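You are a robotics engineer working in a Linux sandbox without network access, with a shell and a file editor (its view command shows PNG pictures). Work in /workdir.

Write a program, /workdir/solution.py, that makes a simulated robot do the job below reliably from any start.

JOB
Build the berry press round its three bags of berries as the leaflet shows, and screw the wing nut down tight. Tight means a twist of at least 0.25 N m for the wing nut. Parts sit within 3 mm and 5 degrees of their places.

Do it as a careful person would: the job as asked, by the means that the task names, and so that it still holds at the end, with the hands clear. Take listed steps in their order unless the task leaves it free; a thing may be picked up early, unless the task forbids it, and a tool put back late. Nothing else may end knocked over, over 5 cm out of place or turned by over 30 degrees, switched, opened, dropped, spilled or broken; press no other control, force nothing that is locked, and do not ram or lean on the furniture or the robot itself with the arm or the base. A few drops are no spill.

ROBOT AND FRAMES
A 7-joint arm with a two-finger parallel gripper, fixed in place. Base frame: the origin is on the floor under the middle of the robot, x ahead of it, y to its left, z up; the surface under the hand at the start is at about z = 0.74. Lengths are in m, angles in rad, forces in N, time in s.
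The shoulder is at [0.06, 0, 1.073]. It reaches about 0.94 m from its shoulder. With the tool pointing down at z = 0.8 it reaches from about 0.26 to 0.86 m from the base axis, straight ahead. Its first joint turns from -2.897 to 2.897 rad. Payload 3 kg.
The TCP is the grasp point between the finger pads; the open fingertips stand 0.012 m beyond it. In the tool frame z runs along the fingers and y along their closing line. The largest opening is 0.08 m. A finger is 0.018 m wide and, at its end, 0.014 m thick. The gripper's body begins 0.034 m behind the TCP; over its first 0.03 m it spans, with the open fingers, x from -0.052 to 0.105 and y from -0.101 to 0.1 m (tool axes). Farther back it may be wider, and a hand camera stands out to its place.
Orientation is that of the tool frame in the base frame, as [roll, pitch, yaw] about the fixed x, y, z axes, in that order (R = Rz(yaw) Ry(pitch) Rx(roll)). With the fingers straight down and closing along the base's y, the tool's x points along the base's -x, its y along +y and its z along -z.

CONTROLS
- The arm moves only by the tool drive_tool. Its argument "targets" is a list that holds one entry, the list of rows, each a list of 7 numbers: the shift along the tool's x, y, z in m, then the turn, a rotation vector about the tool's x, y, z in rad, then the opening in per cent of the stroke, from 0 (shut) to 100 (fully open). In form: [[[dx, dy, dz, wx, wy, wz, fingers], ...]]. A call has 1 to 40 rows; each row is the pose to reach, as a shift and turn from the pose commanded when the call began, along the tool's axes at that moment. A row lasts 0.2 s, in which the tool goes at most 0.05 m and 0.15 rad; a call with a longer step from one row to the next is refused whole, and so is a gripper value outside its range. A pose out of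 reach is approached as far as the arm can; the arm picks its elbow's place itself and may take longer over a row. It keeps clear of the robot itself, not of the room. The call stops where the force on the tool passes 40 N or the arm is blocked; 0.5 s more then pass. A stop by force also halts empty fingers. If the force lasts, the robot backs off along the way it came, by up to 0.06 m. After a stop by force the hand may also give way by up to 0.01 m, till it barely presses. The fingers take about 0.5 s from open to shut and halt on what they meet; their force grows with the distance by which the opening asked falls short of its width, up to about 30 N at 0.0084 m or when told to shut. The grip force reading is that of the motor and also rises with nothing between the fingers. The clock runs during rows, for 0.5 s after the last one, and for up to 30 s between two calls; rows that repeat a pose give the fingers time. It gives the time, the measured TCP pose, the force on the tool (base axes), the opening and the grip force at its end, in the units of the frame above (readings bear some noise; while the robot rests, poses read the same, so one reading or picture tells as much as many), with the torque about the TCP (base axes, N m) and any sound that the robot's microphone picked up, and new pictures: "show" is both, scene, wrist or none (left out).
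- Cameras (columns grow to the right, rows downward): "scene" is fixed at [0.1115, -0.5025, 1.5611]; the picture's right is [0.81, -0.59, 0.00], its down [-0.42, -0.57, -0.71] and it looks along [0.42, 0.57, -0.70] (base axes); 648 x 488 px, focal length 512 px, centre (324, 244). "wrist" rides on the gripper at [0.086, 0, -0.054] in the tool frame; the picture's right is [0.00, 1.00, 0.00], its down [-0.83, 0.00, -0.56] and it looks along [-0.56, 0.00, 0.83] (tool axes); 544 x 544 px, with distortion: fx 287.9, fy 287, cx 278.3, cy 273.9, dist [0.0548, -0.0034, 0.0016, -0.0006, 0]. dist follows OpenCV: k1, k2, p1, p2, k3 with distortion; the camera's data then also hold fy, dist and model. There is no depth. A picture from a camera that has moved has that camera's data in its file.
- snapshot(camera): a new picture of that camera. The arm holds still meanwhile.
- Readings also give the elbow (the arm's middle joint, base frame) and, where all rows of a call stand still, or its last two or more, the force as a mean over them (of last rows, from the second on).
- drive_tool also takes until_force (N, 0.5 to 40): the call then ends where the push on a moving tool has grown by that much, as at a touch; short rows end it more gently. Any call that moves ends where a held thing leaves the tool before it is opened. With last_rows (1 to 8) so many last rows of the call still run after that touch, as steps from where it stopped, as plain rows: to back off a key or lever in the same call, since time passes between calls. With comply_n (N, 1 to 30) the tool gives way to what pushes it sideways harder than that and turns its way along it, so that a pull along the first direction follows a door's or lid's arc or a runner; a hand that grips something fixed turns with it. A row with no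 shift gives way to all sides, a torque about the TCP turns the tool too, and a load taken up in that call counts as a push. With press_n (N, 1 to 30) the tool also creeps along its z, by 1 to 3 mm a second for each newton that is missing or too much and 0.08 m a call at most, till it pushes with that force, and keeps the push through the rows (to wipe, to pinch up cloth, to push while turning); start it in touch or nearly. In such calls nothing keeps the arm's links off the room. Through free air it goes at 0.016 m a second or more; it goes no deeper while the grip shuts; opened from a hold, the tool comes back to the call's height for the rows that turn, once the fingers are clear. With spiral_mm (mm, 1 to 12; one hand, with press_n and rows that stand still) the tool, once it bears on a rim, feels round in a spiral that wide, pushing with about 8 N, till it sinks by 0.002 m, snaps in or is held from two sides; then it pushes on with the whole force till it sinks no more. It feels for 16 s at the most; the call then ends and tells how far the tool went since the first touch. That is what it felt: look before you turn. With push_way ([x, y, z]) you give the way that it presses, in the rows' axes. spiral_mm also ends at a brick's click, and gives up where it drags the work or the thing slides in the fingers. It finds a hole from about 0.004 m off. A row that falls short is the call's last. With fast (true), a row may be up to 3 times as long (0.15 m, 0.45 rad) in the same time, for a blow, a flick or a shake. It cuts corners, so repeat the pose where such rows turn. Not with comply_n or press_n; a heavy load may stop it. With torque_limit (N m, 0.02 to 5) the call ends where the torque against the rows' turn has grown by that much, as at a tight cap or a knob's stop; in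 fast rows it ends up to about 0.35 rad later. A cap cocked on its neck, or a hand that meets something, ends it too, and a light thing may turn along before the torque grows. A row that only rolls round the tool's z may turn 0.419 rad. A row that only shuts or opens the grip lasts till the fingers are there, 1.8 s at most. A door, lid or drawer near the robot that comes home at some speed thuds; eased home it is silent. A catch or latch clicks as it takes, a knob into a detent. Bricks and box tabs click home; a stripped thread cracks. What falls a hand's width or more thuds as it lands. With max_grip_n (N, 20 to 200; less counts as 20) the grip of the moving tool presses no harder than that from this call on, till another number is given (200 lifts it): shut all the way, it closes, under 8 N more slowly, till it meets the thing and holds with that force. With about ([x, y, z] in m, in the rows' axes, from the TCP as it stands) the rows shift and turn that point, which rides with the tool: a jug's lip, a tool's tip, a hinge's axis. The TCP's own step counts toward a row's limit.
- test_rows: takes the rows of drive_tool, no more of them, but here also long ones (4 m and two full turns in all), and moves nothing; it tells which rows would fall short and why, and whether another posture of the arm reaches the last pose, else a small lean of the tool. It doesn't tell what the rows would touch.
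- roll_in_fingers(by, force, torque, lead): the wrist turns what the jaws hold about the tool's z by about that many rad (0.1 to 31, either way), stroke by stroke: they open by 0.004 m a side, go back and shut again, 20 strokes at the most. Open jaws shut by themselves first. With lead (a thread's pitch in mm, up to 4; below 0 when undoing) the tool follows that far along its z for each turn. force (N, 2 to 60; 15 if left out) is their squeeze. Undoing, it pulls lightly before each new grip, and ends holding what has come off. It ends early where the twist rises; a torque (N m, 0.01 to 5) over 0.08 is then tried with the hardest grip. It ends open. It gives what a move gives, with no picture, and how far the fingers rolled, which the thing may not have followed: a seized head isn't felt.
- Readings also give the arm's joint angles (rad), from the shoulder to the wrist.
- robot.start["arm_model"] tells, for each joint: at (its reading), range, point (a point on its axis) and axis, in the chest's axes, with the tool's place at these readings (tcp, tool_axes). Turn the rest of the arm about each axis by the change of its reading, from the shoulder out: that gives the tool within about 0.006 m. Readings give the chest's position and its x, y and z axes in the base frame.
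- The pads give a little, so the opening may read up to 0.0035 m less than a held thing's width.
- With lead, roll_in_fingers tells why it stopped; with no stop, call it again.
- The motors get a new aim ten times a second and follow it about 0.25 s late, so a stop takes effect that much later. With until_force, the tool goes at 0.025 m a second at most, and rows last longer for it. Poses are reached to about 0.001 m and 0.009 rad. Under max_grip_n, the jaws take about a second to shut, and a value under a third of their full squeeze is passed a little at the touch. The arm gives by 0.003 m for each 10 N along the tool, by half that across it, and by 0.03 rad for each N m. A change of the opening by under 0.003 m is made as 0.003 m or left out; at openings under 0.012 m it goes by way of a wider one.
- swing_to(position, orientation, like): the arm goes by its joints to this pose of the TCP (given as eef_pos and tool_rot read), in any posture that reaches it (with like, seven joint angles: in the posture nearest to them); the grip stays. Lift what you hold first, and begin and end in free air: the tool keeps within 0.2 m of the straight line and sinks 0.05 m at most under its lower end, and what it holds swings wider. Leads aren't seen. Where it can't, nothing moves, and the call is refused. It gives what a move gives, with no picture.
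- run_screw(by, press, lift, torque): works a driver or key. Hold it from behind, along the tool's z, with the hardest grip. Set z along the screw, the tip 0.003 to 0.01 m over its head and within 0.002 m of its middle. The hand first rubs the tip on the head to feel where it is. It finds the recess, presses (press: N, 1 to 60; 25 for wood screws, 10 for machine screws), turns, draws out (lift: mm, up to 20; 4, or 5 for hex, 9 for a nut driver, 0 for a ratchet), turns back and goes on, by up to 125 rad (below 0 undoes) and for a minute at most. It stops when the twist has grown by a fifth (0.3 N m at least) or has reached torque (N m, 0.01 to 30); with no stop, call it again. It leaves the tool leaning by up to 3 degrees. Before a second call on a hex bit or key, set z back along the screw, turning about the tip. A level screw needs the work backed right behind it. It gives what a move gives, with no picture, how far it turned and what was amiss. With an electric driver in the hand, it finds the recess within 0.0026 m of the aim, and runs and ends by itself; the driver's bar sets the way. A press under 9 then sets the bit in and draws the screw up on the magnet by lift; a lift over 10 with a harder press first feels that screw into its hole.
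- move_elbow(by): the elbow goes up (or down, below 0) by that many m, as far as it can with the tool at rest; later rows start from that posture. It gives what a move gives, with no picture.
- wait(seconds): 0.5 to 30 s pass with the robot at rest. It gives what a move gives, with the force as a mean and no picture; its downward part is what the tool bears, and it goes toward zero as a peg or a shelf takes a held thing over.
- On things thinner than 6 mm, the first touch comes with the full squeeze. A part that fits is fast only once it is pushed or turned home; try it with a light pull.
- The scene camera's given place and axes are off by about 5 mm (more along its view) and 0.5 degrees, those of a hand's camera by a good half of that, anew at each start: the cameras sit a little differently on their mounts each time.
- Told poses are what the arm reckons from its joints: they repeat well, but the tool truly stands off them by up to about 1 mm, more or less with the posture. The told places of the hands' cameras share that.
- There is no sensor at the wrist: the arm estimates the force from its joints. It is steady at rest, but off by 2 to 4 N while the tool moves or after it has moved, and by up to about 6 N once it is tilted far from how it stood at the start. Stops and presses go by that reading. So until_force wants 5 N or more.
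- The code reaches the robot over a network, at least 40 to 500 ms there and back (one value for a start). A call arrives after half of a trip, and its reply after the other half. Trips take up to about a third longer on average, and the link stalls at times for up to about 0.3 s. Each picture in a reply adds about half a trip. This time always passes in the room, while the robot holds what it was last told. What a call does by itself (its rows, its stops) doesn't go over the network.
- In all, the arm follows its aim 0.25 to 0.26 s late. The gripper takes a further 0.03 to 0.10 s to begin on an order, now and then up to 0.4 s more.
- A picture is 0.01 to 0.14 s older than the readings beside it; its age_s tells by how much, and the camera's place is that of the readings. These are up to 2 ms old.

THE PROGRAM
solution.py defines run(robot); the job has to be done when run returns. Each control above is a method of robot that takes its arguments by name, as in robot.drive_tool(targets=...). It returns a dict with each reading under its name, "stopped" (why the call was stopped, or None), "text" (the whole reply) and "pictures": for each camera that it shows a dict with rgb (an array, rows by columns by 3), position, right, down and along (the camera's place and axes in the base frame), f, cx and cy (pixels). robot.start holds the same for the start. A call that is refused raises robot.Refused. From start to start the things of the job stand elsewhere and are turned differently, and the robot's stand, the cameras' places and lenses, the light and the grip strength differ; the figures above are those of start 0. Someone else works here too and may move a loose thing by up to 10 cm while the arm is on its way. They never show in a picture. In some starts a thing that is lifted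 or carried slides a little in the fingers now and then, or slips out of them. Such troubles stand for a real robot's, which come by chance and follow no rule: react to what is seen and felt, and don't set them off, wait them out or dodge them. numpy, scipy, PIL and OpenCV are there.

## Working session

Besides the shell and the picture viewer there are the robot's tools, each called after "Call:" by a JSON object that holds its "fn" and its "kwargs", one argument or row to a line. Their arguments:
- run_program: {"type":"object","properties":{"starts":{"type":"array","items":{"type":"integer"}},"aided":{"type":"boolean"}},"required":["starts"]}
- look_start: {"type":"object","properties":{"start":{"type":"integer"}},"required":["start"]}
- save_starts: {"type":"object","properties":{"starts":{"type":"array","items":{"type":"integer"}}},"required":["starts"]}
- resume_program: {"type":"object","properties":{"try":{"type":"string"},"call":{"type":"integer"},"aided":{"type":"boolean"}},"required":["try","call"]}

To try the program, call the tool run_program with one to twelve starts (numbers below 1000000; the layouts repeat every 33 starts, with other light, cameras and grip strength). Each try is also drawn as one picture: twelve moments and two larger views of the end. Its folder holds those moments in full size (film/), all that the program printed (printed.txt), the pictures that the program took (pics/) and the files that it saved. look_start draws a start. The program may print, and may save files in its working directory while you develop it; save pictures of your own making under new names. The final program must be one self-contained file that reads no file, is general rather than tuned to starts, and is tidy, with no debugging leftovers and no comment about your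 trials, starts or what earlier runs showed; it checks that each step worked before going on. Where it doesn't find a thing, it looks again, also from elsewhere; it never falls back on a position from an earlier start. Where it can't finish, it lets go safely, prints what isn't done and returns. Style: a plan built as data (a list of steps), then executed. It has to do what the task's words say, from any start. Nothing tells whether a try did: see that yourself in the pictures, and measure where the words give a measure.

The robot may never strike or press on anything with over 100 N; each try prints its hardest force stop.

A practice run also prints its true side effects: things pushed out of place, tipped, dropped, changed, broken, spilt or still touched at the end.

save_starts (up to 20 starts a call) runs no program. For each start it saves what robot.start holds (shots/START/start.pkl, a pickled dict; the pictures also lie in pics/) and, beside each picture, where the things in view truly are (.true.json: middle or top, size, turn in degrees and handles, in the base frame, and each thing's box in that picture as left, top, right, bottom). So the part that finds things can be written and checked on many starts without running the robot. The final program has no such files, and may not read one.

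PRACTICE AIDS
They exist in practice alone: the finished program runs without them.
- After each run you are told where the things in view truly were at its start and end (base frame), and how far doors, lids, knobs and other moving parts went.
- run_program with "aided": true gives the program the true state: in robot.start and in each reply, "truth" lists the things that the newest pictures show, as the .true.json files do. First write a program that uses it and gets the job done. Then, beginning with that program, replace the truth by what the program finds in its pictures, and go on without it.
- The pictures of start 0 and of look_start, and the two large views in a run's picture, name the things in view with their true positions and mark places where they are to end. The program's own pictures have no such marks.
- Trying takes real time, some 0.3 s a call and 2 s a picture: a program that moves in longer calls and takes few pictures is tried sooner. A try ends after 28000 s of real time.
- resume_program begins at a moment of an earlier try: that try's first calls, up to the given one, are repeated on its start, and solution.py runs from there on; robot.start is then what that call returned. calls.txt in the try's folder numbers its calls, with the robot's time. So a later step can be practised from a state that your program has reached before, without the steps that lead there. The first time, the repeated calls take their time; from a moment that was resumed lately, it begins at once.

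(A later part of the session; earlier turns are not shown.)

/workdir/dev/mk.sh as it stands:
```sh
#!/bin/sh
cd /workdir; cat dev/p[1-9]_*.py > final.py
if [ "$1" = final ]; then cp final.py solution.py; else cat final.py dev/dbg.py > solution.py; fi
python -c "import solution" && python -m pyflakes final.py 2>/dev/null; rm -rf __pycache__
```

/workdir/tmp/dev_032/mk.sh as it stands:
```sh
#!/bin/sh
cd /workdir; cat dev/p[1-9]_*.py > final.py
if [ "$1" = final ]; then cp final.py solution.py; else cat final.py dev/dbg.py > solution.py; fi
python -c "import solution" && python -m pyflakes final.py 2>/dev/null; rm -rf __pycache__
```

```bash
cd /workdir && grep -vE "track pan|anneal" runs/036_start31/log.txt | cut -c1-200 | tail -42; grep -E "SHORT" runs/036_start31/all.txt | cut -c1-235
```

```text
[222 0s]   stop {'seconds': 0.5} [0.6295, 0.2178, 0.985] F [-0.6, -0.3, -1.8] T [0.14, -0.19, -0.18] gap 0.0211  
[223 414s] STEP x
[227 419s]   tri stave 0.84 (606.5 507.3 744.3 y176.0 t0.1)
[227 419s]   tri stave 0.84 (606.5 507.3 744.3 y176.0 t0.1)
[227 419s]   close True stave (606.3 507.4 744.0 y176.0 t0.0) hand (607.5 510.8 931.2 y-5.2 t0.0)
[235 430s]   stop {'seconds': 1.0} [0.607, 0.5014, 0.946] F [0.0, 0.1, -1.1] T [0.05, 0.05, -0.05] gap 0.03  
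[239 436s]   tri stave 0.82 (610.1 557.2 744.7 y175.8 t0.0)
[239 436s]   tri stave 0.59 (611.3 556.5 761.0 y174.9 t1.7)
[239 436s]   close True stave (609.8 557.3 744.0 y-4.2 t0.0) hand (610.9 560.4 929.6 y-4.3 t10.0)
[249 449s]   stop {'seconds': 1.0} [0.6017, 0.5569, 0.9246] F [-0.7, 0.2, -0.2] T [0.09, -0.19, -0.17] gap 0.03  
[249 449s] STEP stand stave 9 in its socket
[253 455s]   close False stave (606.3 507.4 744.0 y176.0 t0.0) hand (606.1 507.5 931.2 y-4.2 t0.1)
[253 455s] !! stand stave 9 in its socket: the stave is not where it was seen
[265 511s] stock True pan (608.6 152.0 740.0 y179.3 t0.0) trays ['(553.9 -144.0 740.0 y3.1 t0.0)', '(591.0 458.5 740.0 y-4.1 t0.0)'] ['fallen stave1(510 444 745)', 'fallen stave0(638 591 753)', 'hoop(
[269 526s]   close True fallen stave (510.2 443.9 744.0 y176.5 t0.0) hand (551.8 441.3 845.0 y-3.6 t0.4)
[279 546s]   track fallen stave held 0.96 n 68 [-2.3  0.1 -0.1] [-0.3  0.7  0.1]
[279 546s]   held (-48.0 0.2 30.3 y0.1 t0.8)
[281 548s]   stop {'until_force': 7} [0.3281, 0.5048, 0.8447] F [0.2, -1.8, 2.3] T [0.09, 0.21, 0.41] gap 0.0092 stopped in row 6: touch; the commanded pose now lies on the row's line, as far along as
[284 557s] stood (340.0 500.0 740.0 y160.0 t0.0)
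[288 561s]   tri stave 0.63 (339.0 500.4 739.7 y159.5 t0.2)
[288 561s]   tri stave 0.27 (343.6 474.6 741.0 y72.7 t0.3)
[288 561s]   close True stave (339.3 500.1 740.0 y159.6 t0.0) hand (340.4 499.9 926.7 y-20.1 t0.1)
[294 572s]   track stave held 0.66 n 78 [ 0.1  0.2 -0.6] [-0.2  0.4 -0.1]
[294 572s]   held (0.3 0.6 116.6 y179.8 t0.2)
[299 581s]   in (-0.6 0.1 7.3 y-0.2 t0.2) F [-1.5, -0.3, 0.7]
[302 584s]   track stave  0.79 n 121 [ 1.  -0.8  0.2] [-0.5 -0.3  1. ]
[302 584s] STEP stand stave 10 in its socket
[306 596s]   close True fallen stave (637.4 592.0 752.9 y143.0 t13.2) hand (616.3 605.8 835.5 y140.0 t13.6)
[313 617s]   track fallen stave held 0.93 n 107 [-0.3  0.4 -0. ] [1.9 0.1 0. ]
[313 617s]   held (-34.2 -0.0 14.8 y0.0 t1.9)
[315 619s]   stop {'until_force': 7} [0.3311, 0.5035, 0.8311] F [1.7, -1.8, 1.8] T [0.0, 0.15, 0.25] gap 0.033 stopped in row 6: touch; the commanded pose now lies on the row's line, as far along as t
[318 627s] stood (340.0 500.0 740.0 y70.0 t0.0)
[322 634s]   tri stave 0.76 (340.0 500.0 740.2 y70.4 t0.1)
[322 634s]   tri stave 0.76 (340.0 500.0 740.2 y70.4 t0.1)
[322 634s]   close True stave (339.9 499.9 740.0 y70.3 t0.0) hand (340.3 499.8 926.9 y-109.8 t0.1)
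[328 645s]   track stave held 0.84 n 79 [-0.2  0.2 -0.4] [-0.1 -0.9 -0.1]
[328 645s]   held (0.2 0.4 116.6 y179.9 t0.2)
[332 651s]   in (0.4 0.2 6.6 y0.2 t0.3) F [-1.3, -1.1, -0.9]
[335 655s]   track stave  0.83 n 102 [-0.3  0.   1.7] [-0.  -0.  -0.2]
[335 655s] STEP push the tray back
[335 655s] STEP let go
[336 657s] !! The press is built and the wing nut is tight.
```

```bash
cd /workdir && dev/mk.sh && grep -c "_RESUME=None" solution.py
```

```text
1
```

Call:
{"fn": "run_program", "kwargs": {
  "starts": [113,114,115,116,117,118,119,120,121,122,123,124]
}}

```text
start 113: the program ran to its end; ended at 1393 s after 377 calls; force stops 0; side effects: none; picture: runs/037_start113/film.png
truly, at the start (base frame, m): berry press pan middle [0.552, 0.139, 0.837], turned -78.0 degrees; muslin berry bag middle [0.698, 0.531, 0.783], turned -95.0 degrees; muslin berry bag middle [0.69, 0.442, 0.783], turned -95.0 degrees; muslin berry bag middle [0.682, 0.352, 0.783], turned -95.0 degrees; press stave middle [0.52, 0.557, 0.801], turned -95.0 degrees; press stave middle [0.515, 0.507, 0.801], turned -95.0 degrees; press stave middle [0.511, 0.457, 0.801], turned -95.0 degrees; press stave middle [0.507, 0.408, 0.801], turned -95.0 degrees; press stave middle [0.502, 0.358, 0.801], turned -95.0 degrees; press stave middle [0.605, 0.55, 0.801], turned -95.0 degrees; press stave middle [0.6, 0.5, 0.801], turned -95.0 degrees; press stave middle [0.596, 0.45, 0.801], turned -95.0 degrees; press stave middle [0.591, 0.4, 0.801], turned -95.0 degrees; press stave middle [0.587, 0.35, 0.801], turned -95.0 degrees; basket hoop middle [0.632, -0.148, 0.754], turned -80.0 degrees; pressing board middle [0.471, -0.159, 0.758], turned -80.0 degrees
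truly, at the end (base frame, m): berry press pan middle [0.552, 0.139, 0.837], turned -78.0 degrees; muslin berry bag middle [0.557, 0.111, 0.815], turned -2.0 degrees; muslin berry bag middle [0.343, 0.247, 0.763], turned -89.0 degrees; muslin berry bag middle [0.601, 0.15, 0.815], turned -83.0 degrees; press stave middle [0.21, 0.435, 0.801], turned -94.0 degrees; press stave middle [0.208, 0.385, 0.801], turned -94.0 degrees; press stave middle [0.298, 0.478, 0.801], turned -95.0 degrees; press stave middle [0.295, 0.428, 0.801], turned -94.0 degrees; press stave middle [0.294, 0.378, 0.801], turned -94.0 degrees; basket hoop middle [0.632, -0.148, 0.754], turned -80.0 degrees; pressing board middle [0.471, -0.159, 0.758], turned -80.0 degrees; pressing block middle [0.663, -0.281, 0.759], turned -80.0 degrees; thrust washer middle [0.579, -0.299, 0.755], turned -80.0 degrees; wing nut middle [0.492, -0.294, 0.76], turned -80.0 degrees; press staves tray middle [0.288, 0.478, 0.752], turned -95.0 degrees
[192 654s] !! stand bag 3 between the ribs: the hand cannot get at the lying bag
[248 869s] !! stand bag 3 between the ribs: the hand cannot get at the lying bag
[270 958s] !! stand bag 3 between the ribs: the hand cannot get at the lying bag
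[292 1050s] !! stand bag 3 between the ribs: no bag is to be seen
[376 1391s] !! stand bag 3 between the ribs: the arm was stopped: stopped in row 12: the arm was blocked (arm near the robot's body); the commanded pose is now the measur
[377 1393s] !! Not done: stand bag 3 between the ribs; stand stave 1 in its socket; stand stave 2 in its socket; stand stave 3 in its socket; stand stave 4 in its socket;
cpu 955

start 114: the program ran to its end; ended at 1207 s after 533 calls; force stops 0; side effects: none; picture: runs/037_start114/film.png
truly, at the start (base frame, m): berry press pan middle [0.667, 0.044, 0.837], turned 73.0 degrees; muslin berry bag middle [0.796, 0.459, 0.783], turned -91.0 degrees; muslin berry bag middle [0.795, 0.369, 0.783], turned -91.0 degrees; muslin berry bag middle [0.793, 0.279, 0.783], turned -91.0 degrees; press stave middle [0.617, 0.472, 0.801], turned -91.0 degrees; press stave middle [0.616, 0.422, 0.801], turned -91.0 degrees; press stave middle [0.615, 0.372, 0.801], turned -91.0 degrees; press stave middle [0.614, 0.322, 0.801], turned -91.0 degrees; press stave middle [0.613, 0.272, 0.801], turned -91.0 degrees; press stave middle [0.702, 0.471, 0.801], turned -91.0 degrees; press stave middle [0.701, 0.421, 0.801], turned -91.0 degrees; press stave middle [0.7, 0.371, 0.801], turned -91.0 degrees; press stave middle [0.699, 0.321, 0.801], turned -91.0 degrees; press stave middle [0.698, 0.271, 0.801], turned -91.0 degrees; basket hoop middle [0.753, -0.242, 0.754], turned -92.0 degrees; pressing board middle [0.594, -0.219, 0.758], turned -92.0 degrees
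truly, at the end (base frame, m): berry press pan middle [0.667, 0.044, 0.837], turned 73.0 degrees; muslin berry bag middle [0.619, 0.057, 0.815], turned -69.0 degrees; press stave middle [0.587, 0.025, 0.833], turned -161.0 degrees; press stave middle [0.612, 0.102, 0.834], turned -53.0 degrees; press stave middle [0.693, 0.105, 0.833], turned -125.0 degrees; press stave middle [0.719, 0.071, 0.833], turned -161.0 degrees; press stave middle [0.72, 0.028, 0.833], turned -17.0 degrees; press stave middle [0.695, -0.008, 0.833], turned -53.0 degrees; press stave middle [0.654, -0.022, 0.833], turned -89.0 degrees; press stave middle [0.613, -0.009, 0.833], turned -125.0 degrees; press stave middle [0.586, 0.069, 0.833], turned -17.0 degrees; press stave middle [0.652, 0.118, 0.833], turned -89.0 degrees; basket hoop middle [0.654, 0.048, 0.884], turned -90.0 degrees; pressing board middle [0.653, 0.048, 0.868], turned -107.0 degrees; pressing block middle [0.653, 0.048, 0.897], turned -89.0 degrees; thrust washer middle [0.653, 0.047, 0.915], turned -85.0 degrees
[533 1207s] !! The press is built and the wing nut is tight.
cpu 159

start 115: the program ran to its end; ended at 884 s after 501 calls; force stops 0; side effects: none; picture: runs/037_start115/film.png
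truly, at the start (base frame, m): berry press pan middle [0.577, 0.023, 0.837], turned -93.0 degrees; muslin berry bag middle [0.686, 0.442, 0.783], turned -96.0 degrees; muslin berry bag middle [0.677, 0.353, 0.783], turned -96.0 degrees; muslin berry bag middle [0.667, 0.263, 0.783], turned -96.0 degrees; press stave middle [0.508, 0.472, 0.801], turned -96.0 degrees; press stave middle [0.503, 0.422, 0.801], turned -96.0 degrees; press stave middle [0.498, 0.373, 0.801], turned -96.0 degrees; press stave middle [0.492, 0.323, 0.801], turned -96.0 degrees; press stave middle [0.487, 0.273, 0.801], turned -96.0 degrees; press stave middle [0.593, 0.463, 0.801], turned -96.0 degrees; press stave middle [0.588, 0.413, 0.801], turned -96.0 degrees; press stave middle [0.582, 0.363, 0.801], turned -96.0 degrees; press stave middle [0.577, 0.314, 0.801], turned -96.0 degrees; press stave middle [0.571, 0.264, 0.801], turned -96.0 degrees; basket hoop middle [0.655, -0.243, 0.754], turned -88.0 degrees; pressing board middle [0.494, -0.231, 0.758], turned -88.0 degrees
truly, at the end (base frame, m): berry press pan middle [0.578, 0.023, 0.837], turned -93.0 degrees; muslin berry bag middle [0.575, -0.008, 0.815], turned -129.0 degrees; muslin berry bag middle [0.577, 0.052, 0.815], turned -39.0 degrees; press stave middle [0.618, 0.087, 0.833], turned -111.0 degrees; press stave middle [0.662, 0.019, 0.833], turned 177.0 degrees; press stave middle [0.568, -0.043, 0.833], turned -111.0 degrees; press stave middle [0.534, -0.016, 0.833], turned -147.0 degrees; press stave middle [0.523, 0.026, 0.833], turned 177.0 degrees; press stave middle [0.539, 0.066, 0.833], turned -39.0 degrees; press stave middle [0.575, 0.089, 0.833], turned -75.0 degrees; press stave middle [0.651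, 0.06, 0.833], turned -147.0 degrees; press stave middle [0.646, -0.02, 0.834], turned -39.0 degrees; press stave middle [0.611, -0.046, 0.833], turned 105.0 degrees; basket hoop middle [0.594, 0.022, 0.884], turned -90.0 degrees; pressing board middle [0.593, 0.023, 0.868], turned -92.0 degrees; pressing block middle [0.592, 0.022, 0.897], turned -91.0 degrees
[501 884s] !! The press is built and the wing nut is tight.
cpu 38

start 116: the program ran to its end; ended at 848 s after 478 calls; force stops 0; side effects: none; picture: runs/037_start116/film.png
truly, at the start (base frame, m): berry press pan middle [0.494, 0.173, 0.837], turned -92.0 degrees; muslin berry bag middle [0.704, 0.578, 0.783], turned -96.0 degrees; muslin berry bag middle [0.694, 0.489, 0.783], turned -96.0 degrees; muslin berry bag middle [0.684, 0.399, 0.783], turned -96.0 degrees; press stave middle [0.526, 0.608, 0.801], turned -96.0 degrees; press stave middle [0.52, 0.558, 0.801], turned -96.0 degrees; press stave middle [0.515, 0.508, 0.801], turned -96.0 degrees; press stave middle [0.51, 0.458, 0.801], turned -96.0 degrees; press stave middle [0.504, 0.409, 0.801], turned -96.0 degrees; press stave middle [0.61, 0.598, 0.801], turned -96.0 degrees; press stave middle [0.605, 0.549, 0.801], turned -96.0 degrees; press stave middle [0.6, 0.499, 0.801], turned -96.0 degrees; press stave middle [0.594, 0.449, 0.801], turned -96.0 degrees; press stave middle [0.589, 0.4, 0.801], turned -96.0 degrees; basket hoop middle [0.629, -0.106, 0.754], turned -91.0 degrees; pressing board middle [0.469, -0.087, 0.758], turned -91.0 degrees
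truly, at the end (base frame, m): berry press pan middle [0.494, 0.173, 0.837], turned -92.0 degrees; muslin berry bag middle [0.489, 0.143, 0.815], turned -120.0 degrees; muslin berry bag middle [0.491, 0.203, 0.815], turned -39.0 degrees; press stave middle [0.532, 0.238, 0.833], turned -110.0 degrees; press stave middle [0.578, 0.169, 0.833], turned -2.0 degrees; press stave middle [0.527, 0.105, 0.833], turned -74.0 degrees; press stave middle [0.45, 0.133, 0.833], turned -146.0 degrees; press stave middle [0.439, 0.175, 0.833], turned 178.0 degrees; press stave middle [0.455, 0.214, 0.834], turned 142.0 degrees; press stave middle [0.489, 0.239, 0.833], turned -74.0 degrees; press stave middle [0.566, 0.211, 0.833], turned -146.0 degrees; press stave middle [0.564, 0.129, 0.833], turned 142.0 degrees; press stave middle [0.484, 0.107, 0.833], turned -110.0 degrees; basket hoop middle [0.51, 0.172, 0.884], turned -94.0 degrees; pressing board middle [0.509, 0.173, 0.868], turned -92.0 degrees; pressing block middle [0.508, 0.173, 0.897], turned -93.0 degrees
[478 848s] !! The press is built and the wing nut is tight.
cpu 50

start 117: the program ran to its end; ended at 980 s after 457 calls; force stops 0; side effects: none; picture: runs/037_start117/film.png
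truly, at the start (base frame, m): berry press pan middle [0.543, 0.138, 0.837], turned -81.0 degrees; muslin berry bag middle [0.696, 0.521, 0.783], turned -95.0 degrees; muslin berry bag middle [0.688, 0.432, 0.783], turned -95.0 degrees; muslin berry bag middle [0.68, 0.342, 0.783], turned -95.0 degrees; press stave middle [0.517, 0.547, 0.801], turned -95.0 degrees; press stave middle [0.513, 0.498, 0.801], turned -95.0 degrees; press stave middle [0.509, 0.448, 0.801], turned -95.0 degrees; press stave middle [0.504, 0.398, 0.801], turned -95.0 degrees; press stave middle [0.5, 0.348, 0.801], turned -95.0 degrees; press stave middle [0.602, 0.54, 0.801], turned -95.0 degrees; press stave middle [0.598, 0.49, 0.801], turned -95.0 degrees; press stave middle [0.593, 0.44, 0.801], turned -95.0 degrees; press stave middle [0.589, 0.39, 0.801], turned -95.0 degrees; press stave middle [0.584, 0.341, 0.801], turned -95.0 degrees; basket hoop middle [0.631, -0.142, 0.754], turned -84.0 degrees; pressing board middle [0.47, -0.143, 0.758], turned -84.0 degrees
truly, at the end (base frame, m): berry press pan middle [0.543, 0.138, 0.837], turned -81.0 degrees; muslin berry bag middle [0.536, 0.168, 0.815], turned -27.0 degrees; press stave middle [0.57, 0.209, 0.833], turned -99.0 degrees; press stave middle [0.627, 0.151, 0.833], turned -171.0 degrees; press stave middle [0.589, 0.078, 0.833], turned 117.0 degrees; press stave middle [0.508, 0.091, 0.833], turned -135.0 degrees; press stave middle [0.489, 0.129, 0.833], turned -171.0 degrees; press stave middle [0.498, 0.171, 0.834], turned -27.0 degrees; press stave middle [0.527, 0.202, 0.833], turned -63.0 degrees; press stave middle [0.608, 0.189, 0.833], turned -135.0 degrees; press stave middle [0.62, 0.108, 0.833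], turned -27.0 degrees; press stave middle [0.547, 0.071, 0.833], turned -99.0 degrees; basket hoop middle [0.559, 0.14, 0.884], turned -85.0 degrees; pressing board middle [0.559, 0.14, 0.868], turned -81.0 degrees; pressing block middle [0.558, 0.141, 0.897], turned -85.0 degrees; thrust washer middle [0.558, 0.141, 0.915], turned -85.0 degrees
[457 980s] !! The press is built and the wing nut is tight.
cpu 39

start 118: the program ran to its end; ended at 1037 s after 481 calls; force stops 0; side effects: none; picture: runs/037_start118/film.png
truly, at the start (base frame, m): berry press pan middle [0.613, 0.211, 0.837], turned 104.0 degrees; muslin berry bag middle [0.71, 0.595, 0.783], turned -90.0 degrees; muslin berry bag middle [0.71, 0.505, 0.783], turned -90.0 degrees; muslin berry bag middle [0.71, 0.415, 0.783], turned -90.0 degrees; press stave middle [0.53, 0.605, 0.801], turned -90.0 degrees; press stave middle [0.53, 0.555, 0.801], turned -90.0 degrees; press stave middle [0.53, 0.505, 0.801], turned -90.0 degrees; press stave middle [0.53, 0.455, 0.801], turned -90.0 degrees; press stave middle [0.53, 0.405, 0.801], turned -90.0 degrees; press stave middle [0.615, 0.605, 0.801], turned -90.0 degrees; press stave middle [0.615, 0.555, 0.801], turned -90.0 degrees; press stave middle [0.615, 0.505, 0.801], turned -90.0 degrees; press stave middle [0.615, 0.455, 0.801], turned -90.0 degrees; press stave middle [0.615, 0.405, 0.801], turned -90.0 degrees; basket hoop middle [0.621, -0.093, 0.754], turned -92.0 degrees; pressing board middle [0.462, -0.071, 0.758], turned -92.0 degrees
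truly, at the end (base frame, m): berry press pan middle [0.613, 0.211, 0.837], turned 104.0 degrees; muslin berry bag middle [0.564, 0.199, 0.815], turned -66.0 degrees; press stave middle [0.594, 0.138, 0.833], turned -94.0 degrees; press stave middle [0.531, 0.19, 0.833], turned -165.0 degrees; press stave middle [0.561, 0.266, 0.833], turned -58.0 degrees; press stave middle [0.643, 0.261, 0.833], turned -130.0 degrees; press stave middle [0.666, 0.224, 0.833], turned -166.0 degrees; press stave middle [0.663, 0.182, 0.833], turned 158.0 degrees; press stave middle [0.635, 0.15, 0.834], turned -58.0 degrees; press stave middle [0.554, 0.153, 0.833], turned -130.0 degrees; press stave middle [0.534, 0.233, 0.833], turned -22.0 degrees; press stave middle [0.603, 0.277, 0.833], turned -94.0 degrees; basket hoop middle [0.599, 0.208, 0.884], turned -89.0 degrees; pressing board middle [0.599, 0.207, 0.868], turned -76.0 degrees; pressing block middle [0.599, 0.207, 0.897], turned -88.0 degrees; thrust washer middle [0.598, 0.208, 0.915], turned -89.0 degrees
[481 1036s] !! The press is built and the wing nut is tight.
cpu 50

start 119: the program ran to its end; ended at 1898 s after 611 calls; force stops 0; side effects: none; picture: runs/037_start119/film.png
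truly, at the start (base frame, m): berry press pan middle [0.588, 0.207, 0.837], turned 4.0 degrees; muslin berry bag middle [0.702, 0.592, 0.783], turned -92.0 degrees; muslin berry bag middle [0.698, 0.502, 0.783], turned -92.0 degrees; muslin berry bag middle [0.695, 0.413, 0.783], turned -92.0 degrees; press stave middle [0.522, 0.609, 0.801], turned -92.0 degrees; press stave middle [0.52, 0.559, 0.801], turned -92.0 degrees; press stave middle [0.518, 0.509, 0.801], turned -92.0 degrees; press stave middle [0.517, 0.459, 0.801], turned -92.0 degrees; press stave middle [0.515, 0.409, 0.801], turned -92.0 degrees; press stave middle [0.607, 0.606, 0.801], turned -92.0 degrees; press stave middle [0.605, 0.556, 0.801], turned -92.0 degrees; press stave middle [0.603, 0.506, 0.801], turned -92.0 degrees; press stave middle [0.601, 0.456, 0.801], turned -92.0 degrees; press stave middle [0.6, 0.406, 0.801], turned -92.0 degrees; basket hoop middle [0.625, -0.08, 0.754], turned -83.0 degrees; pressing board middle [0.464, -0.082, 0.758], turned -83.0 degrees
truly, at the end (base frame, m): berry press pan middle [0.588, 0.207, 0.837], turned 4.0 degrees; muslin berry bag middle [0.62, 0.207, 0.815], turned 61.0 degrees; muslin berry bag middle [0.584, 0.257, 0.815], turned -108.0 degrees; muslin berry bag middle [0.56, 0.203, 0.815], turned -28.0 degrees; press stave middle [0.419, 0.616, 0.768], turned -95.0 degrees; press stave middle [0.583, 0.292, 0.833], turned -86.0 degrees; press stave middle [0.652, 0.248, 0.833], turned -158.0 degrees; press stave middle [0.632, 0.168, 0.833], turned 130.0 degrees; press stave middle [0.592, 0.152, 0.833], turned -86.0 degrees; press stave middle [0.522, 0.196, 0.833], turned -158.0 degrees; press stave middle [0.519, 0.239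, 0.833], turned -14.0 degrees; press stave middle [0.543, 0.276, 0.833], turned -50.0 degrees; press stave middle [0.625, 0.281, 0.833], turned -122.0 degrees; press stave middle [0.655, 0.205, 0.833], turned -14.0 degrees; basket hoop middle [0.625, -0.08, 0.754], turned -83.0 degrees; pressing board middle [0.464, -0.082, 0.758], turned -83.0 degrees
[492 1370s] !! stand stave 10 in its socket: no stave is to be seen
[522 1501s] !! stand stave 10 in its socket: no stave is to be seen
[550 1636s] !! stand stave 10 in its socket: the hand cannot get at the fallen stave
[578 1737s] !! stand stave 10 in its socket: no stave is to be seen
[610 1896s] !! stand stave 10 in its socket: the stave is not where it was seen
[611 1898s] !! Not done: stand stave 10 in its socket; push the tray back; put the hoop over the staves; lay the board on the bags; put the block on the board; put the wa
cpu 1039

start 120: the program ran to its end; ended at 898 s after 463 calls; force stops 0; side effects: none; picture: runs/037_start120/film.png
truly, at the start (base frame, m): berry press pan middle [0.552, 0.148, 0.837], turned -82.0 degrees; muslin berry bag middle [0.697, 0.542, 0.783], turned -93.0 degrees; muslin berry bag middle [0.693, 0.452, 0.783], turned -93.0 degrees; muslin berry bag middle [0.688, 0.362, 0.783], turned -93.0 degrees; press stave middle [0.518, 0.561, 0.801], turned -93.0 degrees; press stave middle [0.515, 0.511, 0.801], turned -93.0 degrees; press stave middle [0.513, 0.461, 0.801], turned -93.0 degrees; press stave middle [0.51, 0.411, 0.801], turned -93.0 degrees; press stave middle [0.508, 0.361, 0.801], turned -93.0 degrees; press stave middle [0.603, 0.557, 0.801], turned -93.0 degrees; press stave middle [0.6, 0.507, 0.801], turned -93.0 degrees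; press stave middle [0.598, 0.457, 0.801], turned -93.0 degrees; press stave middle [0.595, 0.407, 0.801], turned -93.0 degrees; press stave middle [0.593, 0.357, 0.801], turned -93.0 degrees; basket hoop middle [0.634, -0.168, 0.754], turned -103.0 degrees; pressing board middle [0.482, -0.116, 0.758], turned -103.0 degrees
truly, at the end (base frame, m): berry press pan middle [0.552, 0.148, 0.837], turned -82.0 degrees; muslin berry bag middle [0.601, 0.156, 0.815], turned 165.0 degrees; muslin berry bag middle [0.545, 0.178, 0.815], turned -23.0 degrees; press stave middle [0.579, 0.219, 0.833], turned -100.0 degrees; press stave middle [0.636, 0.16, 0.833], turned -172.0 degrees; press stave middle [0.599, 0.088, 0.833], turned 117.0 degrees; press stave middle [0.517, 0.101, 0.833], turned -135.0 degrees; press stave middle [0.498, 0.14, 0.833], turned -172.0 degrees; press stave middle [0.505, 0.183, 0.833], turned -27.0 degrees; press stave middle [0.537, 0.211, 0.834], turned -64.0 degrees; press stave middle [0.617, 0.199, 0.833], turned -136.0 degrees; press stave middle [0.629, 0.118, 0.833], turned -28.0 degrees; press stave middle [0.555, 0.081, 0.833], turned -99.0 degrees; basket hoop middle [0.566, 0.15, 0.884], turned -104.0 degrees; pressing board middle [0.567, 0.151, 0.868], turned -82.0 degrees; pressing block middle [0.567, 0.15, 0.897], turned -104.0 degrees
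[64 156s] !! stand bag 3 between the ribs: the bag slipped out of the fingers
[346 677s] !! start the wing nut on the spindle: the nut slipped out of the fingers
[463 898s] !! The press is built and the wing nut is tight.
cpu 39

start 121: the program ran to its end; ended at 802 s after 444 calls; force stops 0; side effects: none; picture: runs/037_start121/film.png
truly, at the start (base frame, m): berry press pan middle [0.686, 0.08, 0.837], turned -93.0 degrees; muslin berry bag middle [0.771, 0.457, 0.783], turned -87.0 degrees; muslin berry bag middle [0.777, 0.367, 0.783], turned -87.0 degrees; muslin berry bag middle [0.782, 0.277, 0.783], turned -87.0 degrees; press stave middle [0.591, 0.456, 0.801], turned -87.0 degrees; press stave middle [0.594, 0.406, 0.801], turned -87.0 degrees; press stave middle [0.597, 0.356, 0.801], turned -87.0 degrees; press stave middle [0.6, 0.306, 0.801], turned -87.0 degrees; press stave middle [0.603, 0.256, 0.801], turned -87.0 degrees; press stave middle [0.676, 0.461, 0.801], turned -87.0 degrees; press stave middle [0.679, 0.411, 0.801], turned -87.0 degrees; press stave middle [0.682, 0.361, 0.801], turned -87.0 degrees; press stave middle [0.685, 0.311, 0.801], turned -87.0 degrees; press stave middle [0.688, 0.261, 0.801], turned -87.0 degrees; basket hoop middle [0.745, -0.209, 0.754], turned -93.0 degrees; pressing board middle [0.587, -0.182, 0.758], turned -93.0 degrees
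truly, at the end (base frame, m): berry press pan middle [0.686, 0.08, 0.837], turned -93.0 degrees; muslin berry bag middle [0.683, 0.051, 0.815], turned -19.0 degrees; muslin berry bag middle [0.685, 0.111, 0.815], turned -89.0 degrees; press stave middle [0.76, 0.118, 0.833], turned -146.0 degrees; press stave middle [0.72, 0.012, 0.833], turned -75.0 degrees; press stave middle [0.677, 0.014, 0.833], turned -111.0 degrees; press stave middle [0.643, 0.041, 0.833], turned -146.0 degrees; press stave middle [0.631, 0.083, 0.833], turned 178.0 degrees; press stave middle [0.648, 0.122, 0.834], turned -39.0 degrees; press stave middle [0.683, 0.147, 0.833], turned -74.0 degrees; press stave middle [0.726, 0.145, 0.833], turned -110.0 degrees; press stave middle [0.771, 0.077, 0.833], turned -2.0 degrees; press stave middle [0.756, 0.036, 0.833], turned -38.0 degrees; basket hoop middle [0.702, 0.079, 0.884], turned -95.0 degrees; pressing board middle [0.702, 0.081, 0.868], turned -93.0 degrees; pressing block middle [0.702, 0.08, 0.897], turned -96.0 degrees
[444 802s] !! The press is built and the wing nut is tight.
cpu 38

start 122: the program ran to its end; ended at 1097 s after 519 calls; force stops 0; side effects: none; picture: runs/037_start122/film.png
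truly, at the start (base frame, m): berry press pan middle [0.582, 0.153, 0.837], turned -71.0 degrees; muslin berry bag middle [0.686, 0.544, 0.783], turned -95.0 degrees; muslin berry bag middle [0.678, 0.454, 0.783], turned -95.0 degrees; muslin berry bag middle [0.671, 0.364, 0.783], turned -95.0 degrees; press stave middle [0.507, 0.569, 0.801], turned -95.0 degrees; press stave middle [0.503, 0.519, 0.801], turned -95.0 degrees; press stave middle [0.499, 0.469, 0.801], turned -95.0 degrees; press stave middle [0.495, 0.419, 0.801], turned -95.0 degrees; press stave middle [0.491, 0.369, 0.801], turned -95.0 degrees; press stave middle [0.592, 0.562, 0.801], turned -95.0 degrees; press stave middle [0.588, 0.512, 0.801], turned -95.0 degrees; press stave middle [0.584, 0.462, 0.801], turned -95.0 degrees; press stave middle [0.579, 0.412, 0.801], turned -95.0 degrees; press stave middle [0.575, 0.362, 0.801], turned -95.0 degrees; basket hoop middle [0.634, -0.13, 0.754], turned -82.0 degrees; pressing board middle [0.473, -0.137, 0.758], turned -82.0 degrees
truly, at the end (base frame, m): berry press pan middle [0.582, 0.153, 0.837], turned -71.0 degrees; muslin berry bag middle [0.57, 0.181, 0.815], turned -83.0 degrees; press stave middle [0.636, 0.215, 0.833], turned -125.0 degrees; press stave middle [0.662, 0.18, 0.833], turned -161.0 degrees; press stave middle [0.638, 0.102, 0.833], turned 127.0 degrees; press stave middle [0.556, 0.101, 0.833], turned -125.0 degrees; press stave middle [0.529, 0.135, 0.833], turned -161.0 degrees; press stave middle [0.554, 0.213, 0.834], turned 127.0 degrees; press stave middle [0.595, 0.227, 0.833], turned -89.0 degrees; press stave middle [0.531, 0.178, 0.834], turned -17.0 degrees; press stave middle [0.663, 0.137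, 0.833], turned -18.0 degrees; press stave middle [0.597, 0.088, 0.833], turned -89.0 degrees; basket hoop middle [0.598, 0.157, 0.884], turned -84.0 degrees; pressing board middle [0.597, 0.158, 0.868], turned -71.0 degrees; pressing block middle [0.596, 0.157, 0.897], turned -83.0 degrees; thrust washer middle [0.596, 0.157, 0.915], turned -83.0 degrees
[62 152s] !! stand bag 3 between the ribs: the fingers missed the bag
[66 158s] !! stand bag 3 between the ribs: the bag is not where it was seen
[215 449s] !! stand stave 7 in its socket: the stave slipped out of the fingers
[219 454s] !! stand stave 7 in its socket: the stave is not where it was seen
[519 1097s] !! The press is built and the wing nut is tight.
cpu 90

start 123: the program ran to its end; ended at 881 s after 484 calls; force stops 0; side effects: none; picture: runs/037_start123/film.png
truly, at the start (base frame, m): berry press pan middle [0.606, 0.242, 0.837], turned -171.0 degrees; muslin berry bag middle [0.694, 0.643, 0.783], turned -90.0 degrees; muslin berry bag middle [0.694, 0.553, 0.783], turned -90.0 degrees; muslin berry bag middle [0.695, 0.463, 0.783], turned -90.0 degrees; press stave middle [0.514, 0.653, 0.801], turned -90.0 degrees; press stave middle [0.514, 0.603, 0.801], turned -90.0 degrees; press stave middle [0.514, 0.553, 0.801], turned -90.0 degrees; press stave middle [0.514, 0.503, 0.801], turned -90.0 degrees; press stave middle [0.515, 0.453, 0.801], turned -90.0 degrees; press stave middle [0.599, 0.653, 0.801], turned -90.0 degrees; press stave middle [0.599, 0.603, 0.801], turned -90.0 degrees; press stave middle [0.599, 0.553, 0.801], turned -90.0 degrees; press stave middle [0.599, 0.503, 0.801], turned -90.0 degrees; press stave middle [0.6, 0.453, 0.801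], turned -90.0 degrees; basket hoop middle [0.644, -0.037, 0.754], turned -94.0 degrees; pressing board middle [0.486, -0.007, 0.758], turned -94.0 degrees
truly, at the end (base frame, m): berry press pan middle [0.606, 0.242, 0.837], turned -171.0 degrees; muslin berry bag middle [0.614, 0.194, 0.815], turned 30.0 degrees; press stave middle [0.677, 0.217, 0.833], turned -9.0 degrees; press stave middle [0.619, 0.159, 0.833], turned -81.0 degrees; press stave middle [0.546, 0.196, 0.833], turned -153.0 degrees; press stave middle [0.56, 0.276, 0.834], turned -45.0 degrees; press stave middle [0.597, 0.297, 0.833], turned -81.0 degrees; press stave middle [0.64, 0.29, 0.833], turned -117.0 degrees; press stave middle [0.67, 0.259, 0.833], turned -153.0 degrees; press stave middle [0.658, 0.178, 0.833], turned -45.0 degrees; press stave middle [0.577, 0.165, 0.833], turned -117.0 degrees; press stave middle [0.539, 0.238, 0.833], turned -9.0 degrees; basket hoop middle [0.609, 0.227, 0.884], turned -96.0 degrees; pressing board middle [0.608, 0.228, 0.868], turned -171.0 degrees; pressing block middle [0.608, 0.228, 0.897], turned -96.0 degrees; thrust washer middle [0.608, 0.228, 0.915], turned -100.0 degrees
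[134 271s] !! stand stave 3 in its socket: the stave slipped out of the fingers
[484 881s] !! The press is built and the wing nut is tight.
cpu 50

start 124: the program ran to its end; ended at 904 s after 467 calls; force stops 0; side effects: none; picture: runs/037_start124/film.png
truly, at the start (base frame, m): berry press pan middle [0.583, 0.21, 0.837], turned 174.0 degrees; muslin berry bag middle [0.696, 0.601, 0.783], turned -90.0 degrees; muslin berry bag middle [0.695, 0.511, 0.783], turned -90.0 degrees; muslin berry bag middle [0.694, 0.421, 0.783], turned -90.0 degrees; press stave middle [0.516, 0.613, 0.801], turned -90.0 degrees; press stave middle [0.515, 0.563, 0.801], turned -90.0 degrees; press stave middle [0.515, 0.513, 0.801], turned -90.0 degrees; press stave middle [0.515, 0.463, 0.801], turned -90.0 degrees; press stave middle [0.514, 0.413, 0.801], turned -90.0 degrees; press stave middle [0.601, 0.612, 0.801], turned -90.0 degrees; press stave middle [0.6, 0.562, 0.801], turned -90.0 degrees; press stave middle [0.6, 0.512, 0.801], turned -90.0 degrees; press stave middle [0.6, 0.462, 0.801], turned -90.0 degrees; press stave middle [0.599, 0.412, 0.801], turned -90.0 degrees; basket hoop middle [0.644, -0.065, 0.754], turned -87.0 degrees; pressing board middle [0.483, -0.057, 0.758], turned -87.0 degrees
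truly, at the end (base frame, m): berry press pan middle [0.583, 0.21, 0.837], turned 174.0 degrees; press stave middle [0.645, 0.167, 0.833], turned -24.0 degrees; press stave middle [0.575, 0.125, 0.833], turned -96.0 degrees; press stave middle [0.513, 0.18, 0.833], turned -167.0 degrees; press stave middle [0.547, 0.255, 0.833], turned -60.0 degrees; press stave middle [0.589, 0.264, 0.833], turned -96.0 degrees; press stave middle [0.628, 0.247, 0.833], turned -132.0 degrees; press stave middle [0.65, 0.209, 0.833], turned -168.0 degrees; press stave middle [0.617, 0.135, 0.833], turned -60.0 degrees; press stave middle [0.535, 0.143, 0.833], turned -132.0 degrees; press stave middle [0.519, 0.222, 0.834], turned -24.0 degrees; basket hoop middle [0.582, 0.193, 0.884], turned -82.0 degrees; pressing board middle [0.582, 0.195, 0.868], turned -6.0 degrees; pressing block middle [0.582, 0.195, 0.897], turned -82.0 degrees; thrust washer middle [0.582, 0.195, 0.915], turned -83.0 degrees; wing nut middle [0.581, 0.195, 0.934], turned 118.0 degrees
[467 904s] !! The press is built and the wing nut is tight.
cpu 51
```

```bash
cd /workdir; grep -E "STEP stand bag|stock|!!|slide|down|close|stood|ring" runs/037_start113/log.txt | sed -E "s/'(stave|hoop|washer|block|board|nut)\([^)]*\)',? ?//g" | cut -c1-250 | head -60; echo; grep -E "STEP stand stave (9|10)|stock|!!|slide|close.*fallen|close False|stood" runs/037_start119/log.txt | sed -E "s/'(hoop|washer|block|board|nut)\([^)]*\)',? ?//g; s/pan \([^)]*\)//" | cut -c1-300 | head -50
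```

```text
[6 15s] stock True pan (568.0 140.5 740.0 y-167.8 t0.2) trays ['(572.0 -204.7 740.0 y10.0 t0.0)', '(587.4 453.5 740.0 y-5.0 t0.0)'] ['bag(693 441 744)', 'bag(701 531 744)', 'bag(684 352 744)']
[16 50s] STEP stand bag 1 between the ribs
[21 64s]   close True bag (697.8 531.1 744.0 y-0.0 t0.0) hand (700.8 531.1 882.9 y19.9 t21.0)
[38 101s] STEP stand bag 2 between the ribs
[42 108s]   close False bag (692.8 440.5 744.0 y-0.0 t0.0) hand (693.2 440.4 882.4 y129.9 t13.0)
[42 108s] !! stand bag 2 between the ribs: the bag is not where it was seen
[48 126s] stock False pan (566.4 142.4 740.0 y-167.4 t0.0) trays ['(570.4 -203.7 740.0 y10.3 t0.0)', '(583.5 455.9 740.0 y-5.0 t0.0)'] ['bag(681 351 744)', ]
[64 170s] stock True pan (566.4 142.4 740.0 y-167.4 t0.0) trays ['(570.7 -204.1 740.0 y10.2 t0.0)', '(583.5 448.1 740.0 y-5.3 t0.0)'] ['bag(681 352 744)', 'lying bag3(649 530 744)']
[68 209s]   close True bag (682.2 351.9 744.0 y-0.0 t0.0) hand (681.6 352.1 883.7 y-139.8 t12.9)
[80 232s] STEP stand bag 3 between the ribs
[80 232s] !! stand bag 3 between the ribs: the hand cannot get at the lying bag
[88 258s] stock False pan (566.5 142.2 740.0 y-167.6 t0.0) trays ['(570.5 -203.8 740.0 y10.2 t0.0)', '(583.3 455.3 740.0 y-4.8 t0.0)'] []
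[104 303s] stock True pan (566.5 142.2 740.0 y-167.6 t0.0) trays ['(570.5 -204.6 740.0 y10.2 t0.0)', '(583.6 448.0 740.0 y-4.9 t0.0)'] ['lying bag3(647 545 744)']
[104 303s] !! stand bag 3 between the ribs: the hand cannot get at the lying bag
[110 345s] stock False pan (566.5 142.2 740.0 y-167.6 t0.0) trays ['(570.5 -204.3 740.0 y10.3 t0.0)', '(585.8 454.9 740.0 y-4.1 t0.0)'] []
[126 391s] stock True pan (566.5 142.2 740.0 y-167.6 t0.0) trays ['(570.5 -204.1 740.0 y10.2 t0.0)', '(585.8 454.9 740.0 y-4.1 t0.0)'] ['lying bag3(652 522 744)']
[126 391s] !! stand bag 3 between the ribs: the hand cannot get at the lying bag
[132 434s] stock False pan (566.5 142.2 740.0 y-167.6 t0.0) trays ['(570.4 -203.8 740.0 y10.2 t0.0)', '(583.9 456.0 740.0 y-5.0 t0.0)'] []
[148 481s] stock False pan (566.5 142.2 740.0 y-167.6 t0.0) trays ['(570.1 -203.9 740.0 y10.1 t0.0)', '(586.4 455.6 740.0 y-6.0 t0.0)'] []
[148 481s] !! stand bag 3 between the ribs: no bag is to be seen
[154 523s] stock False pan (566.5 142.2 740.0 y-167.6 t0.0) trays ['(570.3 -203.8 740.0 y10.2 t0.0)', '(585.5 454.4 740.0 y-3.9 t0.0)'] []
[170 567s] stock True pan (566.5 142.2 740.0 y-167.6 t0.0) trays ['(571.2 -203.6 740.0 y10.2 t0.0)', '(585.5 454.4 740.0 y-3.9 t0.0)'] ['lying bag3(649 530 744)']
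[170 567s] !! stand bag 3 between the ribs: the hand cannot get at the lying bag
[176 610s] stock False pan (566.5 142.2 740.0 y-167.6 t0.0) trays ['(570.6 -204.0 740.0 y10.2 t0.0)', '(583.2 456.1 740.0 y-4.9 t0.0)'] []
[192 654s] stock True pan (566.5 142.2 740.0 y-167.6 t0.0) trays ['(570.8 -204.7 740.0 y10.3 t0.0)', '(584.2 449.3 740.0 y-5.6 t0.0)'] ['lying bag3(647 540 744)']
[192 654s] !! stand bag 3 between the ribs: the hand cannot get at the lying bag
[198 697s] stock False pan (566.5 142.2 740.0 y-167.6 t0.0) trays ['(570.5 -203.6 740.0 y10.2 t0.0)', '(583.5 455.0 740.0 y-4.7 t0.0)'] []
[216 748s] stock True pan (566.5 142.2 740.0 y-167.6 t0.0) trays ['(570.6 -203.8 740.0 y10.1 t0.0)', '(583.5 455.0 740.0 y-4.7 t0.0)'] ['lying bag3(652 547 744)']
[226 809s] slide (584.4 450.8 740.0 y-4.9 t0.0) -0.11499999999999999
[232 825s] stock False pan (566.5 142.2 740.0 y-167.6 t0.0) trays ['(570.8 -204.0 740.0 y10.3 t0.0)', '(476.8 463.8 740.0 y-4.6 t0.0)'] []
[248 869s] stock True pan (566.5 142.2 740.0 y-167.6 t0.0) trays ['(570.9 -203.6 740.0 y10.2 t0.0)', '(475.5 458.2 740.0 y-4.8 t0.0)'] ['lying bag3(546 550 744)']
[248 869s] !! stand bag 3 between the ribs: the hand cannot get at the lying bag
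[254 912s] stock False pan (566.5 142.2 740.0 y-167.6 t0.0) trays ['(570.2 -203.7 740.0 y10.2 t0.0)', '(475.3 462.8 740.0 y-3.7 t0.0)'] []
[270 958s] stock True pan (566.5 142.2 740.0 y-167.6 t0.0) trays ['(570.5 -203.8 740.0 y10.1 t0.0)', '(475.6 458.3 740.0 y-4.9 t0.0)'] ['lying bag3(550 539 744)']
[270 958s] !! stand bag 3 between the ribs: the hand cannot get at the lying bag
[276 1000s] stock False pan (566.5 142.2 740.0 y-167.6 t0.0) trays ['(570.6 -204.0 740.0 y10.3 t0.0)', '(476.4 460.8 740.0 y-4.7 t0.0)'] []
[292 1050s] stock False pan (566.5 142.2 740.0 y-167.6 t0.0) trays ['(570.7 -204.4 740.0 y10.1 t0.0)', '(476.4 460.8 740.0 y-4.7 t0.0)'] []
[292 1050s] !! stand bag 3 between the ribs: no bag is to be seen
[298 1092s] stock False pan (566.5 142.2 740.0 y-167.6 t0.0) trays ['(570.0 -204.0 740.0 y10.2 t0.0)', '(474.9 461.8 740.0 y-4.0 t0.0)'] []
[314 1137s] stock True pan (566.5 142.2 740.0 y-167.6 t0.0) trays ['(570.5 -204.4 740.0 y10.2 t0.0)', '(475.6 461.2 740.0 y-4.8 t0.0)'] ['lying bag3(545 551 744)']
[327 1212s] slide (477.4 461.0 740.0 y-4.8 t0.0) -0.195
[333 1226s] stock False pan (566.5 142.2 740.0 y-167.6 t0.0) trays ['(570.4 -204.4 740.0 y10.3 t0.0)'] []
[349 1274s] stock False pan (566.5 142.2 740.0 y-167.6 t0.0) trays ['(571.5 -203.4 740.0 y10.2 t0.0)', '(289.5 477.2 740.0 y-4.8 t0.0)'] ['lying bag3(365 566 744)']
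[351 1311s]   down True lying bag3 (361.1 569.4 744.0 y95.4 t0.0)
[367 1356s] stood (340.0 250.0 740.0 y180.0 t0.0)
[371 1372s]   ring 0.95 (344.1 247.1 740.0 y-178.6 t0.0)
[373 1381s]   ring 0.36 (344.1 247.1 740.0 y1.4 t0.0)
[373 1381s]   down True lying bag2 (344.1 247.1 740.0 y-178.6 t0.0)
[376 1391s] !! stand bag 3 between the ribs: the arm was stopped: stopped in row 12: the arm was blocked (arm near the robot's body); the commanded pose is now the measured one
[377 1393s] !! Not done: stand bag 3 between the ribs; stand stave 1 in its socket; stand stave 2 in its socket; stand stave 3 in its socket; stand stave 4 in its socket; stand stave 5 in its socket; stand stave 6 in its socket; stand stave 7 in its 

[6 12s] stock True  trays ['(564.1 -129.6 740.0 y6.4 t0.0)', '(591.0 510.6 740.0 y-2.6 t0.0)'] ['stave(514 413 744)', 'stave(606 559 744)', 'stave(517 463 744)', 'stave(598 409 744)', 'stave(601 459 744)', 'bag(702 595 744)', 'bag(694 416 744)', 'stave(519 513 744)', 'stave(521 563 744)', 'bag(698 5
[25 69s] slide (593.2 506.3 740.0 y-2.2 t0.0) -0.045
[31 83s] stock True  trays ['(562.2 -132.5 740.0 y6.8 t0.0)', '(555.0 512.0 740.0 y-2.2 t0.0)'] ['stave(479 410 744)', 'stave(564 408 744)', 'stave(480 461 744)', 'stave(565 457 744)', 'stave(484 561 744)', 'stave(569 558 744)', 'bag(660 416 744)', 'stave(482 511 744)', 'bag(667 594 744)', 'stave(56
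[243 443s] !! stand stave 8 in its socket: the stave slipped out of the fingers
[247 447s]   close False stave (486.8 610.8 744.0 y177.2 t0.0) hand (486.5 610.4 931.2 y177.4 t0.1)
[247 447s] !! stand stave 8 in its socket: the stave is not where it was seen
[259 505s] stock False  trays ['(561.5 -132.5 740.0 y6.8 t0.0)', '(554.9 508.2 740.0 y-2.2 t0.0)'] ['stave(569 558 744)', 'stave(572 608 744)']
[275 545s] stock False  trays ['(561.2 -133.4 740.0 y6.9 t0.0)', '(554.9 508.2 740.0 y-2.2 t0.0)'] ['stave(569 557 744)', 'stave(572 608 744)']
[296 612s] STEP stand stave 9 in its socket
[318 650s] STEP stand stave 10 in its socket
[330 700s] stock False  trays ['(562.0 -132.5 740.0 y6.8 t0.0)', '(554.9 507.5 740.0 y-2.2 t0.0)'] []
[346 737s] stock False  trays ['(562.4 -132.8 740.0 y6.8 t0.0)', '(554.9 507.5 740.0 y-2.2 t0.0)'] []
[346 737s] !! stand stave 10 in its socket: no stave is to be seen
[358 821s] stock False  trays ['(561.9 -132.6 740.0 y6.9 t0.0)', '(555.4 508.0 740.0 y-2.2 t0.0)'] []
[374 859s] stock False  trays ['(562.2 -133.2 740.0 y6.8 t0.0)', '(555.4 508.0 740.0 y-2.2 t0.0)'] []
[374 859s] !! stand stave 10 in its socket: no stave is to be seen
[386 943s] stock False  trays ['(561.3 -132.5 740.0 y6.8 t0.0)', '(555.3 507.8 740.0 y-2.2 t0.0)'] []
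[404 987s] stock False  trays ['(562.0 -132.7 740.0 y6.8 t0.0)', '(555.3 507.8 740.0 y-2.2 t0.0)'] []
[404 987s] !! stand stave 10 in its socket: no stave is to be seen
[416 1075s] stock False  trays ['(561.4 -132.2 740.0 y6.8 t0.0)', '(554.8 507.8 740.0 y-2.3 t0.0)'] []
[432 1114s] stock True  trays ['(562.5 -133.0 740.0 y6.8 t0.0)', '(554.8 507.8 740.0 y-2.3 t0.0)'] ['stave(698 238 744)']
[436 1150s] !! stand stave 10 in its socket: the hand cannot get at the stave
[448 1206s] stock False  trays ['(561.7 -133.1 740.0 y6.8 t0.0)', '(555.4 507.8 740.0 y-2.2 t0.0)'] []
[464 1245s] stock False  trays ['(562.7 -132.8 740.0 y6.8 t0.0)', '(555.4 507.8 740.0 y-2.2 t0.0)'] []
[464 1245s] !! stand stave 10 in its socket: no stave is to be seen
[476 1331s] stock False  trays ['(561.5 -132.3 740.0 y6.8 t0.0)', '(555.1 508.1 740.0 y-2.2 t0.0)'] []
[492 1370s] stock False  trays ['(562.6 -133.0 740.0 y6.8 t0.0)', '(555.1 508.1 740.0 y-2.2 t0.0)'] []
[492 1370s] !! stand stave 10 in its socket: no stave is to be seen
[506 1461s] stock False  trays ['(561.5 -132.6 740.0 y6.8 t0.0)', '(555.2 508.7 740.0 y-1.8 t0.0)'] []
[522 1501s] stock False  trays ['(562.1 -133.0 740.0 y6.8 t0.0)', '(556.7 508.7 740.0 y-1.7 t0.0)'] []
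[522 1501s] !! stand stave 10 in its socket: no stave is to be seen
[534 1590s] stock True  trays ['(562.0 -132.8 740.0 y6.8 t0.0)', '(555.2 507.9 740.0 y-2.3 t0.0)'] ['fallen stave1(420 621 751)', ]
[538 1607s]   close True fallen stave (447.3 614.0 747.9 y175.1 t7.6) hand (452.1 613.7 846.4 y-5.0 t10.8)
[542 1616s]   close True fallen stave (417.9 617.7 751.5 y175.0 t8.7) hand (429.3 614.7 850.4 y175.1 t7.5)
[546 1626s]   close True fallen stave (444.8 621.4 747.5 y175.1 t18.7) hand (451.4 613.0 846.9 y-5.0 t8.8)
[550 1636s]   close True fallen stave (436.1 630.7 715.1 y175.8 t15.7) hand (428.8 616.1 851.0 y171.5 t13.0)
[550 1636s] !! stand stave 10 in its socket: the hand cannot get at the fallen stave
[562 1696s] stock False  trays ['(562.2 -132.7 740.0 y6.8 t0.0)', '(554.8 507.5 740.0 y-2.2 t0.0)'] []
[578 1737s] stock False  trays ['(562.5 -132.6 740.0 y6.8 t0.0)', '(554.8 507.5 740.0 y-2.2 t0.0)'] []
[578 1737s] !! stand stave 10 in its socket: no stave is to be seen
[590 1822s] stock False  trays ['(561.2 -132.8 740.0 y6.7 t0.0)', '(554.9 507.6 740.0 y-2.2 t0.0)'] []
[606 1860s] stock True  trays ['(562.2 -133.0 740.0 y6.8 t0.0)', '(554.9 507.6 740.0 y-2.2 t0.0)'] ['stave(697 235 744)']
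[610 1896s]   close False stave (697.3 234.8 744.0 y87.9 t0.0) hand (697.5 234.8 935.0 y-92.2 t0.1)
[610 1896s] !! stand stave 10 in its socket: the stave is not where it was seen
[611 1898s] !! Not done: stand stave 10 in its socket; push the tray back; put the hoop over the staves; lay the board on the bags; put the block on the board; put the washer on the block; start the wing nut on the spindle; screw the wing nut down tight
```

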